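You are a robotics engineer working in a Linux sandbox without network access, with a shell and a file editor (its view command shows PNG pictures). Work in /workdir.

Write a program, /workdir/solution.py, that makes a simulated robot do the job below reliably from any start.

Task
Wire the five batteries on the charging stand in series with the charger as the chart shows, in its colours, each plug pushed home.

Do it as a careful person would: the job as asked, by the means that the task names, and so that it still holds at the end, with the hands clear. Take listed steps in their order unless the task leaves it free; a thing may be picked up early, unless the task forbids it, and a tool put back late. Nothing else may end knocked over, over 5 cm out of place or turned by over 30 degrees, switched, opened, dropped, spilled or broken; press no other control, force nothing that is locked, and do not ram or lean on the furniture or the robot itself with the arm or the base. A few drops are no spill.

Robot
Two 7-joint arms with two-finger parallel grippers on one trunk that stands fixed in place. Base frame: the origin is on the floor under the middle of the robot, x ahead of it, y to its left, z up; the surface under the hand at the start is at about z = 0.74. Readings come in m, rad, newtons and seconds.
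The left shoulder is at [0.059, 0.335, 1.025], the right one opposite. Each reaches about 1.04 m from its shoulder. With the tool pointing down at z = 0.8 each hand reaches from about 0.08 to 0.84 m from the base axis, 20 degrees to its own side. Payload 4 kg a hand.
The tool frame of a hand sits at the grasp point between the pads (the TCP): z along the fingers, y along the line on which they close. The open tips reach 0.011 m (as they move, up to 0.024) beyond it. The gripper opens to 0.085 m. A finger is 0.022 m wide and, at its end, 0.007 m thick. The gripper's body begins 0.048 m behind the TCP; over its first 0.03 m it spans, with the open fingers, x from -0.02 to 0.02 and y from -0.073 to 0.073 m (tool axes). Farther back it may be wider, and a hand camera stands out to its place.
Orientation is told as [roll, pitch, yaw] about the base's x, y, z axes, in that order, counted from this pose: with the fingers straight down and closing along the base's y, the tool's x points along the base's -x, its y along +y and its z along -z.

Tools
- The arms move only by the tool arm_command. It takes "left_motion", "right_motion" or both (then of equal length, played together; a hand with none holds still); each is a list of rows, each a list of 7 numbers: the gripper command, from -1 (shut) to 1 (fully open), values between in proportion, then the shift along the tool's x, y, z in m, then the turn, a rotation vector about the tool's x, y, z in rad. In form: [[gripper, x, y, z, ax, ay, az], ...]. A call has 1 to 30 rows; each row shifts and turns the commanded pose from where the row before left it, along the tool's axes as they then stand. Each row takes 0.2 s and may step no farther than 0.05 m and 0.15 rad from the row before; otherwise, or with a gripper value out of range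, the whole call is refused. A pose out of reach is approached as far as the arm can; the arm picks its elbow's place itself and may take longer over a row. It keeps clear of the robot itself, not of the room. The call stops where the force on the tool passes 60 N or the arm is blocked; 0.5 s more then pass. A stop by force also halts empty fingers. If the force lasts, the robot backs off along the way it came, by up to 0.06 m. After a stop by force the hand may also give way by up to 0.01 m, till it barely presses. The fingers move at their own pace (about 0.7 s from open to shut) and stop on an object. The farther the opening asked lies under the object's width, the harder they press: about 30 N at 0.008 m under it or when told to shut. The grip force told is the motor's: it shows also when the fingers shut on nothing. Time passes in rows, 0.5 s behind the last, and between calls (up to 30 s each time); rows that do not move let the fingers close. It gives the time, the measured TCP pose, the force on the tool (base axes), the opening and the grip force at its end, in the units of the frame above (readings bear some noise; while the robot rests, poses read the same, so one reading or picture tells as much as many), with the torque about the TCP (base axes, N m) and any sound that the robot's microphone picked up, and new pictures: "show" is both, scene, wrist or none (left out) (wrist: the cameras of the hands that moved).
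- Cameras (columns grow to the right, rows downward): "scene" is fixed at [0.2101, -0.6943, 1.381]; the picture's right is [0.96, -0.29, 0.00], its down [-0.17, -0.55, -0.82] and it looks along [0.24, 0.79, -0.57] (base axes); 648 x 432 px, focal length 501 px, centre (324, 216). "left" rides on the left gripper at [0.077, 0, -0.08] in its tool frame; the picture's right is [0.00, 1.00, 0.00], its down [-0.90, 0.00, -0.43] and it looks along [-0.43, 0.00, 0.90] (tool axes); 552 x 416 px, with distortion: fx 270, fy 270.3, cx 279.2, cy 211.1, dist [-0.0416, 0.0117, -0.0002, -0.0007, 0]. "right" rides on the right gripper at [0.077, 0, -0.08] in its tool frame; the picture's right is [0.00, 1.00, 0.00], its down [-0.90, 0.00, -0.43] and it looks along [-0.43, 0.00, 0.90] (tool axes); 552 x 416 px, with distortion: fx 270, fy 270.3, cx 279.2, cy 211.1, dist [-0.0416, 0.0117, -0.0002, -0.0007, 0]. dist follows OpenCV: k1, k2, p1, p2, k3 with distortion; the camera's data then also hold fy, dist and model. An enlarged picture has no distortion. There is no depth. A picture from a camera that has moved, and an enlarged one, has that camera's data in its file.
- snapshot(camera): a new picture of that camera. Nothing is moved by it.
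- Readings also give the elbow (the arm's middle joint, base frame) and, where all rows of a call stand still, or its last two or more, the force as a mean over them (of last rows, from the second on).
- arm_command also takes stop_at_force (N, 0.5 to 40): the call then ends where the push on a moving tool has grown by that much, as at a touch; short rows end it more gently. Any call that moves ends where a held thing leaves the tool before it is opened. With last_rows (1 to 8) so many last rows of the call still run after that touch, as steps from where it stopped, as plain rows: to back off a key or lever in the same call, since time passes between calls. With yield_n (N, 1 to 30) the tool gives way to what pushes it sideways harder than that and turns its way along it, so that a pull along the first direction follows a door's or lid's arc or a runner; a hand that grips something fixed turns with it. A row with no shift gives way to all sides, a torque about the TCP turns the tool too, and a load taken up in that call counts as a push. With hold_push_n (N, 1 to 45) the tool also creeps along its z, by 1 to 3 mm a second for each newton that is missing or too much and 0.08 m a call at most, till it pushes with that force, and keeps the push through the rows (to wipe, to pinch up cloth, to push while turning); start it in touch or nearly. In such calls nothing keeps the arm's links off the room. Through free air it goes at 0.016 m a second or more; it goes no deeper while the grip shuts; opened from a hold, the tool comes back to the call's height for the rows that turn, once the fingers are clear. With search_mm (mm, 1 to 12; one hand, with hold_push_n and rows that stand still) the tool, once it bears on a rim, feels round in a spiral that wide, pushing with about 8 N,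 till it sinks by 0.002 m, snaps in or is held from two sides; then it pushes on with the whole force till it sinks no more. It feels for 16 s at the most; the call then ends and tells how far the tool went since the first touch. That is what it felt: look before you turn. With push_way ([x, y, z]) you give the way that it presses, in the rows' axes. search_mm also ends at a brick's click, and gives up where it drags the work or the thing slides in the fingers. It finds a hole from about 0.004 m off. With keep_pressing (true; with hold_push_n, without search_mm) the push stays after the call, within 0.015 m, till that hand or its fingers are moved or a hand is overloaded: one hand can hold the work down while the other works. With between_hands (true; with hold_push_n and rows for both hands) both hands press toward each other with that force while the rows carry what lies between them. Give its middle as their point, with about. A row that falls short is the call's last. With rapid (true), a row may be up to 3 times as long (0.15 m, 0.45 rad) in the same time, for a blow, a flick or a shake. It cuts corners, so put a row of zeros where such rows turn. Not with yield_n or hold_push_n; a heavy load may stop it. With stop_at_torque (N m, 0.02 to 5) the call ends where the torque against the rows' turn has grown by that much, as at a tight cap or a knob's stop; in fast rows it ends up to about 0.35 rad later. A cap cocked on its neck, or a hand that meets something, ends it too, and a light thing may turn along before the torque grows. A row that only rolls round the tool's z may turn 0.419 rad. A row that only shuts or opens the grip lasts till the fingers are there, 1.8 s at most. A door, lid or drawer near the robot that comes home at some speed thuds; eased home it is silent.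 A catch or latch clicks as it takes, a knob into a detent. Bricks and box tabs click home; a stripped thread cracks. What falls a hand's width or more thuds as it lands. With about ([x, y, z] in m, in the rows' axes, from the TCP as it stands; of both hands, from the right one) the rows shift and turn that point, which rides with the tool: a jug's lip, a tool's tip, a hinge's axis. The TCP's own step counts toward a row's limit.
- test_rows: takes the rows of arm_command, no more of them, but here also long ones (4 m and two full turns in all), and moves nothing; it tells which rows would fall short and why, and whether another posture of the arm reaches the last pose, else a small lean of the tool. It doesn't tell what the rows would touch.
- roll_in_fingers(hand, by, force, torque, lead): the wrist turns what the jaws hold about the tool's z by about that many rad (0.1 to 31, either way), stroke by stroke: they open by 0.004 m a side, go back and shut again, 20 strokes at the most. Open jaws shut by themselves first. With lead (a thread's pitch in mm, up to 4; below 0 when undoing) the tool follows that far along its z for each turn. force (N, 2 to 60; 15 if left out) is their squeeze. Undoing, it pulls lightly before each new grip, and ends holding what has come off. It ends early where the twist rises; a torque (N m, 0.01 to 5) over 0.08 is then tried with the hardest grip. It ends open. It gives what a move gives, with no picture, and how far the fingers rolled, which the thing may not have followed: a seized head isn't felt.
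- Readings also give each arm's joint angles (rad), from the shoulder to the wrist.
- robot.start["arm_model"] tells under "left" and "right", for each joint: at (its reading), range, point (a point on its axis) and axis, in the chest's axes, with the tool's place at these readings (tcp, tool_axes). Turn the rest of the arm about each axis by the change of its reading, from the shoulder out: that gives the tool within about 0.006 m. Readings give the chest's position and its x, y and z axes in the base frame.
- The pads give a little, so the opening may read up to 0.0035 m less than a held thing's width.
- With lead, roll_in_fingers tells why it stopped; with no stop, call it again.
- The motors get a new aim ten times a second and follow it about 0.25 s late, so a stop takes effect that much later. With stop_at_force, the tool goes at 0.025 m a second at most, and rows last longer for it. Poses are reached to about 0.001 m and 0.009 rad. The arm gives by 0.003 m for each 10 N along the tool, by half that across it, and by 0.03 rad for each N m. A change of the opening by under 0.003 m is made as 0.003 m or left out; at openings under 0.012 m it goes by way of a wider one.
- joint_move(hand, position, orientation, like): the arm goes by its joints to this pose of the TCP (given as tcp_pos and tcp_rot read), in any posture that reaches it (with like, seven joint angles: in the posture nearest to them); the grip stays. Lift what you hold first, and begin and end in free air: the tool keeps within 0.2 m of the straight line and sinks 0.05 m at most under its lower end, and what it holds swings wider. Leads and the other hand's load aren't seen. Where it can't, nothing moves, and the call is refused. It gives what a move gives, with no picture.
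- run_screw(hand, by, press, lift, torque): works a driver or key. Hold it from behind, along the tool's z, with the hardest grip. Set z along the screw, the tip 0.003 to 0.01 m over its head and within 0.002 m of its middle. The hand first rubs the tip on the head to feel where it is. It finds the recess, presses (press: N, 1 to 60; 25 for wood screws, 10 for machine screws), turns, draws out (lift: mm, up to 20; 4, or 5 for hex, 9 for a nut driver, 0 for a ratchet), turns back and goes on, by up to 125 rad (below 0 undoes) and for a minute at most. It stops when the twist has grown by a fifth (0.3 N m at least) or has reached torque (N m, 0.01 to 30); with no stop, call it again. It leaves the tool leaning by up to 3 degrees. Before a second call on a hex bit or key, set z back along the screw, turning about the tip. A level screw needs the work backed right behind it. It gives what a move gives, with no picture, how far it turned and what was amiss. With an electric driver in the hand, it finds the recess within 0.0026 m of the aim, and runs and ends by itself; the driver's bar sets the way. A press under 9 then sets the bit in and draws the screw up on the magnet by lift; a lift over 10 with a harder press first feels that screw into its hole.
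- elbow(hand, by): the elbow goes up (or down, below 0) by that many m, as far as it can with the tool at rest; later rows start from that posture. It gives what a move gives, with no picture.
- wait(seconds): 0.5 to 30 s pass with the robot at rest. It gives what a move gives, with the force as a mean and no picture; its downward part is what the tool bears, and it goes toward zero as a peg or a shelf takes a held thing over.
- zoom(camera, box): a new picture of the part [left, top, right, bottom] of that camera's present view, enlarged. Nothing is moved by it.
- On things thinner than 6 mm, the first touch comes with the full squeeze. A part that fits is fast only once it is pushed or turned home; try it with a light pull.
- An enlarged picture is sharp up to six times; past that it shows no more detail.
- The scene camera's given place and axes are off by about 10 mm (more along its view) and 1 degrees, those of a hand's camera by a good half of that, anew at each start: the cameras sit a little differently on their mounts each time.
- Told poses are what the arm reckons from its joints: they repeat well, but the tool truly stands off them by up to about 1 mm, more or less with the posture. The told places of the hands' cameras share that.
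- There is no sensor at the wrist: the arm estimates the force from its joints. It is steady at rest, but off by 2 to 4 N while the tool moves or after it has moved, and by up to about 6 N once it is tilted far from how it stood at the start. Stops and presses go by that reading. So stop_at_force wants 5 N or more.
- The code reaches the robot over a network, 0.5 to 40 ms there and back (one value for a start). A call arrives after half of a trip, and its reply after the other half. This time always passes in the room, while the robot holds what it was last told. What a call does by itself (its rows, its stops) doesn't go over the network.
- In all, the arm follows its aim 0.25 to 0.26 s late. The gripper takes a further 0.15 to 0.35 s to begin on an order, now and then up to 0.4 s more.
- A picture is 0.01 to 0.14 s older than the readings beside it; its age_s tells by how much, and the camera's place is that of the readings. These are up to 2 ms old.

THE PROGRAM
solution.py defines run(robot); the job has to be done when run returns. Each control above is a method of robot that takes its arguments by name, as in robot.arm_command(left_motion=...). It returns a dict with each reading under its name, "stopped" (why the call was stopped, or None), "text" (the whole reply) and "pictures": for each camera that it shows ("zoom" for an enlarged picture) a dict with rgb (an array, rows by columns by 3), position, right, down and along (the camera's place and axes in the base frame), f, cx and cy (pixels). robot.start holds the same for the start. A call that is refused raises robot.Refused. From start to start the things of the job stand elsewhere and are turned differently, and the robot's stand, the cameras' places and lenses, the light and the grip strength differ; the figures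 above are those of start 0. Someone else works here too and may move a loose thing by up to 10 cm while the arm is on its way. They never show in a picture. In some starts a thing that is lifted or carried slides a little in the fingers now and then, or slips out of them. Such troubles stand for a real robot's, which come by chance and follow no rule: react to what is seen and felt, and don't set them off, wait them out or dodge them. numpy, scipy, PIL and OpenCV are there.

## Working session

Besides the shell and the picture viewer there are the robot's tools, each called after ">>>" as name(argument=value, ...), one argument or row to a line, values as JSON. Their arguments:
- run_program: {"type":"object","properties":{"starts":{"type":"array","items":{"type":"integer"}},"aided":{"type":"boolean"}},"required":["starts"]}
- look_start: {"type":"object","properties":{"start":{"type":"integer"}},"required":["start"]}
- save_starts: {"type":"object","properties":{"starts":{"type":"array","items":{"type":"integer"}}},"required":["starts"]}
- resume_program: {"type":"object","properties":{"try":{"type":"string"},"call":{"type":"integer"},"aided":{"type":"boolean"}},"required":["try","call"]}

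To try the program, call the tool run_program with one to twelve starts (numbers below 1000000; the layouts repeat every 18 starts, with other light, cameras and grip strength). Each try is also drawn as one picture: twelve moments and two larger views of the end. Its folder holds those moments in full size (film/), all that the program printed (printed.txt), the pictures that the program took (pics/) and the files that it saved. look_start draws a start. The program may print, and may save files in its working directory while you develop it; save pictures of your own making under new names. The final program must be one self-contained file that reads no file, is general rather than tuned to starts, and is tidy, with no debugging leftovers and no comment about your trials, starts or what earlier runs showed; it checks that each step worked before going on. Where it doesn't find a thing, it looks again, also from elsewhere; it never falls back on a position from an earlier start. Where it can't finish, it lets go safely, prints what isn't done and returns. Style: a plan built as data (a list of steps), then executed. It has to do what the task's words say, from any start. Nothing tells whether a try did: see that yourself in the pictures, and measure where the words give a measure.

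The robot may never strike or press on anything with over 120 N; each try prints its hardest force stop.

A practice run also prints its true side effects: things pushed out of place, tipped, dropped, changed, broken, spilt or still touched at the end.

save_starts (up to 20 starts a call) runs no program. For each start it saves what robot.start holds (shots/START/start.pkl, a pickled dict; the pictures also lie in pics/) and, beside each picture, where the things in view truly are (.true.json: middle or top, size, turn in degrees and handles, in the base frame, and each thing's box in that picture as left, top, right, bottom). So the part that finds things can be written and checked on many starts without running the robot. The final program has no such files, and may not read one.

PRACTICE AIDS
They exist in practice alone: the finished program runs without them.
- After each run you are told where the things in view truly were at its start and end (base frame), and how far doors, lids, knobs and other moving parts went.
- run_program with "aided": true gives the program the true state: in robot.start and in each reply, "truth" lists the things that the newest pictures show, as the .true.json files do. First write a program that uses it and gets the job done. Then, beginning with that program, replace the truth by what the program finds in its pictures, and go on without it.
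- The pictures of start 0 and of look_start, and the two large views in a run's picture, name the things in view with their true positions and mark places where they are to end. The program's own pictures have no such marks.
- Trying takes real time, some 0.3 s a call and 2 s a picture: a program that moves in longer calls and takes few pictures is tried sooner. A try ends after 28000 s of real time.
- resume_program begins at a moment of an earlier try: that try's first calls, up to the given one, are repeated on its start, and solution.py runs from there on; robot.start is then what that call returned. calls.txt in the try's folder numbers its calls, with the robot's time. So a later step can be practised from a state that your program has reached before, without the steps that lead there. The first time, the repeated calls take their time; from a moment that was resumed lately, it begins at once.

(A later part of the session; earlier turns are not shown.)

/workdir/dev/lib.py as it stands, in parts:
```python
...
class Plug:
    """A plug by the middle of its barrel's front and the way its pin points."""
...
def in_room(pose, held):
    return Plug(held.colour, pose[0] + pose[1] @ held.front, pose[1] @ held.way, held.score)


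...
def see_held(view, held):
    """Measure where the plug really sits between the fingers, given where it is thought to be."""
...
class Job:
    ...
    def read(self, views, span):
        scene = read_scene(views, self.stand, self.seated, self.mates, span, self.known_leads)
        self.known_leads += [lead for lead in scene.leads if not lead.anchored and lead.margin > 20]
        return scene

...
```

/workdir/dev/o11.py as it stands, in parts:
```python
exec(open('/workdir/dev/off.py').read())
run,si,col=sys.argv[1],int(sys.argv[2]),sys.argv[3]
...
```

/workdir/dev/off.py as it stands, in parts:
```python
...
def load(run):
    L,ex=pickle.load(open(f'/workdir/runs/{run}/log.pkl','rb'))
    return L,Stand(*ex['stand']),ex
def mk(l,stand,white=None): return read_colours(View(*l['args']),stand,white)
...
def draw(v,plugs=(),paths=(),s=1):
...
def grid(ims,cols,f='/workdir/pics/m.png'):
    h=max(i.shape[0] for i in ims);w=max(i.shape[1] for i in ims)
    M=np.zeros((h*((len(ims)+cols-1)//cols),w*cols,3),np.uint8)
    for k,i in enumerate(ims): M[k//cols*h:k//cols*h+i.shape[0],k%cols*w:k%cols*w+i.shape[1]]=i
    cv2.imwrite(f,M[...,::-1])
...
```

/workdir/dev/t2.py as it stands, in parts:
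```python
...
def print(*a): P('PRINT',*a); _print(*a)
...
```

View /workdir/pics/m.png

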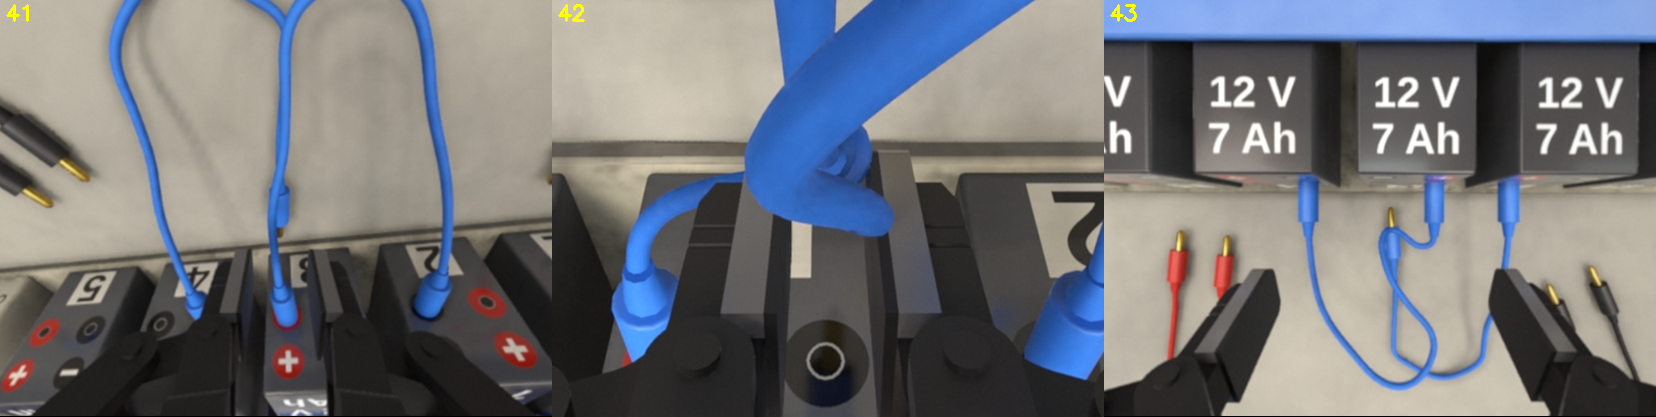

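```bash
cd /workdir && python3 - <<'E'
import re,glob,numpy as np
A=[]
for f in sorted(glob.glob('runs/01[67]_start*/log.txt')):
    L=open(f).read().split('\n')
    for i,l in enumerate(L):
        m=re.search(r'v(\d+)\] held\d+ (\w+) dtip \[(.*)\] dtilt (\S+) dyaw (\S+) score (\S+)',l)
        if m:
            d=np.array(m[3].split(),float); nxt=[]
            for l2 in L[i+1:]:
                nxt.append(l2)
                if 'inserted' in l2 or 'PRINT' in l2: break
            s=any('SEARCH' in x for x in nxt); A.append([*d,float(m[4]),float(m[5]),float(m[6])])
            mv=[x for x in L[:i] if 'MOVE' in x][-1]
            if s or np.abs(d).max()>2.5 or float(m[6])<0.45 or len(nxt)>14: print(f[5:16],'v',int(m[1])-1,m[2],d,m[4],m[5],m[6],'SEARCH' if s else '',len(nxt),mv.split('->')[1][:58])
A=np.array(A); print(len(A),A.mean(0).round(3),A.std(0).round(3))
E
```

```text
016_start19 v 27 blue [-3.3 -1.   2.2] -0.006 0.005 0.52  5  4 left cov None tilt 0.30 back 0.017 w 0.024 sh 0.0000 re
016_start19 v 56 blue [-2.7 -0.4  2. ] 0.030 0.009 0.44  7  2 left cov None tilt 0.30 back 0.017 w 0.024 sh 0.0000 re
016_start19 v 61 blue [-3.4 -2.1  2. ] 0.032 0.010 0.69  5  8 right cov None tilt 0.30 back 0.017 w 0.024 sh 0.0000 r
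016_start19 v 66 blue [-1.8 -0.   1.6] 0.042 -0.040 0.32  6  10 right cov None tilt 0.30 back 0.017 w 0.024 sh 0.0000 
016_start19 v 79 black [ 1.2  3.2 -4. ] -0.140 0.005 0.51  5  9 right cov None tilt 0.30 back 0.017 w 0.021 sh 0.0015 r
016_start20 v 31 blue [-2.8 -0.3  2.2] -0.018 0.000 0.55  5  5 left cov None tilt 0.30 back 0.017 w 0.024 sh 0.0000 re
016_start20 v 36 blue [-0.9 -1.1 -0.1] -0.029 -0.036 0.39 SEARCH 8  7 right cov None tilt 0.30 back 0.017 w 0.024 sh 0.0000 r
016_start20 v 69 black [ 2.6  2.5 -0.6] -0.062 -0.000 0.53 SEARCH 14  11 right cov None tilt 0.30 back 0.017 w 0.024 sh 0.0000 
016_start21 v 41 blue [-0.1  0.8 -2.4] -0.063 0.035 0.40 SEARCH 8  3 left cov None tilt 0.21 back 0.017 w 0.021 sh -0.0015 r
016_start21 v 46 blue [-2.5 -0.3 -1.4] -0.093 -0.001 0.62 SEARCH 8  2 left cov None tilt 0.23 back 0.017 w 0.024 sh 0.0000 re
016_start21 v 61 black [ 4.3 -0.3 -1.3] -0.080 -0.000 0.50  6  9 right cov None tilt 0.30 back 0.017 w 0.021 sh 0.0015 r
016_start21 v 69 black [ 3.7  0.5 -0.8] -0.104 -0.005 0.49  6  11 right cov None tilt 0.30 back 0.017 w 0.024 sh 0.0000 
016_start21 v 74 red [-3.1 -0.2  1.8] -0.016 0.016 0.60  5  0 left cov None tilt 0.30 back 0.017 w 0.024 sh 0.0000 re
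016_start4/ v 21 blue [ 1.7  3.3 -7.4] -0.168 0.043 0.55  5  6 left cov None tilt 0.30 back 0.017 w 0.024 sh 0.0000 re
016_start4/ v 34 blue [-0.2  1.9 -3.7] -0.065 0.015 0.61  7  7 left cov None tilt 0.30 back 0.017 w 0.024 sh 0.0000 re
016_start4/ v 42 blue [-0.4  1.3 -2.6] -0.056 -0.000 0.50  5  5 left cov None tilt 0.30 back 0.017 w 0.024 sh 0.0000 re
016_start4/ v 52 blue [ 1.1  2.2 -3.9] -0.074 0.021 0.53  6  2 left cov None tilt 0.30 back 0.017 w 0.024 sh 0.0000 re
016_start4/ v 57 blue [ 0.2  2.6 -3.4] -0.058 0.022 0.62  6  10 left cov None tilt 0.30 back 0.017 w 0.024 sh 0.0000 r
016_start5/ v 38 blue [-3.5  0.   1.8] -0.059 0.002 0.45  5  7 right cov 0.11 tilt 0.30 back 0.017 w 0.024 sh 0.0000 r
016_start5/ v 58 blue [-0.7 -1.2 -3. ] -0.076 -0.002 0.38 SEARCH 9  10 right cov None tilt 0.30 back 0.017 w 0.024 sh 0.0000 
016_start5/ v 66 black [ 4.3 -0.1 -1. ] -0.091 -0.005 0.49  5  11 right cov None tilt 0.30 back 0.017 w 0.024 sh 0.0000 
016_start5/ v 74 black [ 4.9  0.3 -2.9] -0.112 0.001 0.49  6  9 right cov None tilt 0.30 back 0.017 w 0.024 sh 0.0000 r
016_start6/ v 26 blue [-2.3  1.3 -2.2] -0.116 -0.001 0.38  7  4 left cov None tilt 0.42 back 0.017 w 0.024 sh 0.0000 re
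016_start6/ v 36 blue [-0.5  1.8 -7.3] -0.197 -0.001 0.71  5  7 right cov 0.105 tilt 0.30 back 0.017 w 0.024 sh 0.0000 
016_start6/ v 46 blue [-2.1 -1.7 -0.5] -0.036 -0.010 0.42  5  2 left cov None tilt 0.30 back 0.017 w 0.024 sh 0.0000 re
016_start6/ v 51 blue [-0.5  2.5 -6.5] -0.183 0.013 0.64  5  8 right cov None tilt 0.30 back 0.017 w 0.024 sh 0.0000 r
016_start6/ v 56 blue [-1.2  2.1 -5.9] -0.166 0.001 0.67  5  10 right cov None tilt 0.30 back 0.017 w 0.024 sh 0.0000 
016_start6/ v 77 red [-2.6  0.5  0.5] -0.043 -0.002 0.58  5  0 left cov None tilt 0.30 back 0.017 w 0.024 sh 0.0000 re
017_start10 v 26 blue [-0.   1.9 -5. ] -0.109 -0.018 0.36  5  6 right cov None tilt 0.30 back 0.017 w 0.024 sh 0.0000 r
017_start10 v 31 blue [-1.1  0.3 -0.1] 0.006 0.002 0.43  5  5 right cov None tilt 0.30 back 0.017 w 0.024 sh 0.0000 r
017_start10 v 36 blue [-1.2  1.8 -5.7] -0.176 -0.008 0.39  5  7 right cov 0.12 tilt 0.30 back 0.017 w 0.024 sh 0.0000 r
017_start10 v 56 blue [-1.2  2.2 -2.4] -0.077 0.001 0.39  5  10 right cov None tilt 0.30 back 0.017 w 0.024 sh 0.0000 
017_start10 v 64 black [ 3.9  0.5 -2.4] -0.099 -0.003 0.50  5  11 right cov None tilt 0.30 back 0.017 w 0.024 sh 0.0000 
017_start10 v 72 black [ 3.  -0.1 -1.2] -0.113 0.004 0.46  5  9 right cov None tilt 0.30 back 0.017 w 0.024 sh 0.0000 r
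017_start10 v 80 red [-3.2 -0.3  1.3] -0.032 0.010 0.54  5  0 left cov None tilt 0.30 back 0.017 w 0.024 sh 0.0000 re
017_start10 v 88 red [-3.2  0.7  1.9] -0.011 0.014 0.48  5  1 left cov None tilt 0.30 back 0.017 w 0.024 sh 0.0000 re
017_start11 v 39 blue [-0.6  0.8 -0.3] -0.018 0.012 0.63 SEARCH 8  5 left cov None tilt 0.23 back 0.017 w 0.024 sh 0.0000 re
017_start11 v 59 blue [-3.1 -1.2  1.3] 0.017 -0.023 0.54  5  10 right cov None tilt 0.30 back 0.017 w 0.024 sh 0.0000 
017_start11 v 129 blue [ 0.3 -0.6  1.3] 0.019 -0.007 0.54 SEARCH 8  10 right cov None tilt 0.30 back 0.017 w 0.024 sh 0.0000 
017_start14 v 51 blue [ 0.5 -0.8 -3.2] -0.077 -0.017 0.43  5  2 left cov None tilt 0.30 back 0.017 w 0.024 sh 0.0000 re
017_start14 v 61 blue [-3.   0.6  0.3] -0.050 0.027 0.45  5  10 right cov None tilt 0.30 back 0.017 w 0.024 sh 0.0000 
017_start14 v 69 black [ 3.3 -0.3 -2.9] -0.100 -0.002 0.50  5  11 right cov None tilt 0.30 back 0.017 w 0.024 sh 0.0000 
017_start14 v 77 black [ 3.3  0.3 -2.1] -0.099 -0.006 0.50  5  9 right cov None tilt 0.30 back 0.017 w 0.024 sh 0.0000 r
017_start14 v 82 red [-5.  -0.7  3.2] -0.033 0.001 0.56  6  0 left cov None tilt 0.30 back 0.017 w 0.024 sh 0.0000 re
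017_start15 v 91 red [-3.   0.8  2.3] -0.008 0.016 0.57  5  1 left cov None tilt 0.30 back 0.017 w 0.024 sh 0.0000 re
017_start16 v 31 blue [-1.5  0.3  0.3] 0.001 -0.004 0.42  6  7 left cov None tilt 0.30 back 0.017 w 0.024 sh 0.0000 re
017_start16 v 43 blue [-0.9  2.6 -3.7] -0.081 0.001 0.58 SEARCH 7  5 right cov 0.11 tilt 0.30 back 0.017 w 0.024 sh 0.0000 r
017_start16 v 58 blue [ 2.   3.  -4.2] -0.030 0.008 0.61  6  8 right cov None tilt 0.30 back 0.017 w 0.024 sh 0.0000 r
017_start16 v 63 blue [-1.9  5.  -3.8] -0.105 0.072 0.59 SEARCH 8  10 right cov 0.295 tilt 0.30 back 0.017 w 0.024 sh 0.0000
017_start16 v 79 black [3.9 0.6 1.2] 0.014 0.002 0.41  10  9 right cov None tilt 0.30 back 0.021 w 0.024 sh 0.0000 r
017_start17 v 56 blue [ 0.8 -2.3 -0.8] -0.045 -0.013 0.53 SEARCH 9  10 right cov None tilt 0.30 back 0.017 w 0.024 sh 0.0000 
017_start17 v 84 black [ 4.  -0.3 -0.3] -0.055 -0.000 0.50  5  9 right cov None tilt 0.30 back 0.017 w 0.024 sh 0.0000 r
017_start18 v 36 blue [-0.5 -1.4 -3.8] -0.075 -0.002 0.43  6  7 right cov 0.11 tilt 0.30 back 0.017 w 0.024 sh 0.0000 r
017_start18 v 41 blue [-0.3 -2.2 -3.5] -0.068 -0.013 0.50 SEARCH 10  2 right cov None tilt 0.30 back 0.017 w 0.024 sh 0.0000 r
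017_start18 v 59 blue [-2.8 -0.   2.3] 0.023 -0.003 0.56  7  8 right cov None tilt 0.20 back 0.017 w 0.024 sh 0.0000 r
017_start18 v 64 blue [ 0.5 -2.5 -4.6] -0.093 -0.019 0.44  6  10 right cov None tilt 0.30 back 0.017 w 0.024 sh 0.0000 
017_start18 v 75 black [-1.9 -3.1  1. ] 0.056 -0.024 0.74  7  9 right cov None tilt 0.30 back 0.017 w 0.021 sh -0.0015 
017_start18 v 80 black [3.6 0.4 0.6] -0.020 -0.000 0.44  6  11 right cov 0.105 tilt 0.30 back 0.021 w 0.021 sh -0.001
017_start18 v 93 red [-2.6  0.1  1.3] -0.009 0.004 0.51  5  1 left cov None tilt 0.30 back 0.017 w 0.024 sh 0.0000 re
017_start30 v 29 blue [-2.6  0.5 -0.4] -0.058 0.012 0.50  6  6 left cov None tilt 0.30 back 0.017 w 0.024 sh 0.0000 re
017_start30 v 75 blue [-0.8  0.8 -1.5] -0.080 0.001 0.42  6  8 left cov None tilt 0.42 back 0.017 w 0.024 sh 0.0000 re
017_start30 v 80 blue [-3.3 -0.3  1.2] -0.004 -0.002 0.48  6  10 right cov None tilt 0.30 back 0.017 w 0.024 sh 0.0000 
017_start30 v 102 black [ 3.2 -0.2 -2.5] -0.103 -0.004 0.50  6  9 right cov None tilt 0.30 back 0.017 w 0.024 sh 0.0000 r
017_start30 v 136 red [-2.8  0.4  1. ] -0.009 0.007 0.51  5  1 left cov None tilt 0.30 back 0.017 w 0.024 sh 0.0000 re
017_start31 v 45 blue [-4.2  1.2 -1.3] -0.131 0.002 0.37  6  5 left cov 0.0 tilt 0.42 back 0.017 w 0.021 sh -0.0015 re
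017_start31 v 50 blue [-3.   0.1  1.9] -0.001 -0.002 0.48  6  3 left cov None tilt 0.30 back 0.017 w 0.024 sh 0.0000 re
017_start31 v 65 blue [-1.  -0.3 -0.2] 0.020 -0.022 0.43  5  10 right cov None tilt 0.30 back 0.017 w 0.024 sh 0.0000 
017_start31 v 73 black [ 3.8  0.2 -1.1] -0.064 -0.000 0.50  5  11 right cov None tilt 0.30 back 0.017 w 0.024 sh 0.0000 
017_start31 v 87 black [ 3.6  0.2 -0.8] -0.063 -0.000 0.50  6  9 right cov None tilt 0.30 back 0.017 w 0.024 sh 0.0000 r
017_start31 v 98 red [-2.7  0.5  1. ] -0.019 -0.006 0.55  5  1 left cov None tilt 0.30 back 0.017 w 0.024 sh 0.0000 re
017_start31 v 103 red [-1.5  0.1 -1. ] -0.066 -0.010 0.63 SEARCH 8  0 left cov None tilt 0.24 back 0.017 w 0.024 sh 0.0000 re
017_start7/ v 26 blue [-0.7 -0.2  0.5] -0.025 0.001 0.52 SEARCH 8  4 left cov None tilt 0.30 back 0.017 w 0.024 sh 0.0000 re
017_start7/ v 42 blue [4.6 1.  6.2] 0.128 -0.001 0.25  6  5 left cov 0.085 tilt 0.30 back 0.017 w 0.024 sh 0.0000 r
017_start7/ v 74 blue [-1.8 -1.  -0.5] -0.039 0.000 0.41  12  2 left cov None tilt 0.30 back 0.017 w 0.024 sh 0.0000 re
017_start7/ v 97 black [ 3.2 -0.8 -0.8] -0.101 0.004 0.49  5  11 right cov None tilt 0.30 back 0.017 w 0.024 sh 0.0000 
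017_start7/ v 102 red [-3.  -0.   1.7] -0.024 0.002 0.52  6  0 left cov None tilt 0.30 back 0.017 w 0.024 sh 0.0000 re
017_start7/ v 116 red [-1.8 -1.4  3. ] 0.085 0.008 0.78  7  1 left cov None tilt 0.30 back 0.017 w 0.024 sh 0.0000 re
017_start8/ v 36 blue [-1.   2.8 -3.7] -0.160 0.001 0.34  5  7 right cov 0.11 tilt 0.30 back 0.017 w 0.024 sh 0.0000 r
017_start8/ v 51 blue [-0.7 -0.4 -5.7] -0.211 -0.028 0.36  5  8 right cov None tilt 0.30 back 0.017 w 0.024 sh 0.0000 r
017_start8/ v 56 blue [ 0.5  2.2 -4.6] -0.118 -0.017 0.32  5  10 right cov None tilt 0.30 back 0.017 w 0.024 sh 0.0000 
017_start8/ v 64 black [ 5.3  0.  -1.4] -0.090 -0.000 0.49  5  11 right cov None tilt 0.30 back 0.017 w 0.024 sh 0.0000 
017_start8/ v 72 black [ 5.2 -0.2 -2.9] -0.114 -0.001 0.49  11  9 right cov None tilt 0.30 back 0.017 w 0.024 sh 0.0000 r
017_start9/ v 31 blue [-1.1  1.5 -1.6] -0.038 -0.007 0.41  5  5 left cov None tilt 0.30 back 0.017 w 0.024 sh 0.0000 re
017_start9/ v 56 blue [-5.3  1.   2.4] -0.067 -0.001 0.39  8  10 right cov None tilt 0.30 back 0.017 w 0.024 sh 0.0000 
017_start9/ v 81 black [ 2.7  0.2 -2.3] -0.080 -0.000 0.51  6  9 right cov None tilt 0.30 back 0.017 w 0.024 sh 0.0000 r
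220 [-0.765  0.165 -0.205 -0.024  0.001  0.528] [1.86  1.022 1.927 0.051 0.012 0.084]
```

```bash
cd /workdir && cat > dev/o12.py <<'E'
exec(open('/workdir/dev/off.py').read())
ims=[]
for a in sys.argv[1:]:
    run,n=a.split(':'); n=int(n); L,stand,ex=load(run)
    h=[h for h in ex['held'] if h['view']==n][0]; v=mk(L[n],stand,h['white']); held=Plug(*h['held'])
    seen=see_held(v,held); seen.colour='red'; held.colour='black'
    im=draw(v,[in_room(v.tool,held),in_room(v.tool,seen)]); im=cv2.resize(im,None,fx=400/im.shape[0],fy=400/im.shape[0],interpolation=cv2.INTER_AREA)
    cv2.putText(im,a[4:],(5,20),0,.6,(255,255,0),2); ims.append(im)
grid(ims,5)
E
python3 dev/o12.py 016_start20:36 016_start20:69 016_start21:41 016_start21:46 016_start5:58 017_start16:43 017_start16:63 017_start17:56 017_start18:41 016_start4:21 016_start6:36 017_start8:51 017_start8:64 017_start14:82 017_start7:26
```

```text
(no output)
```

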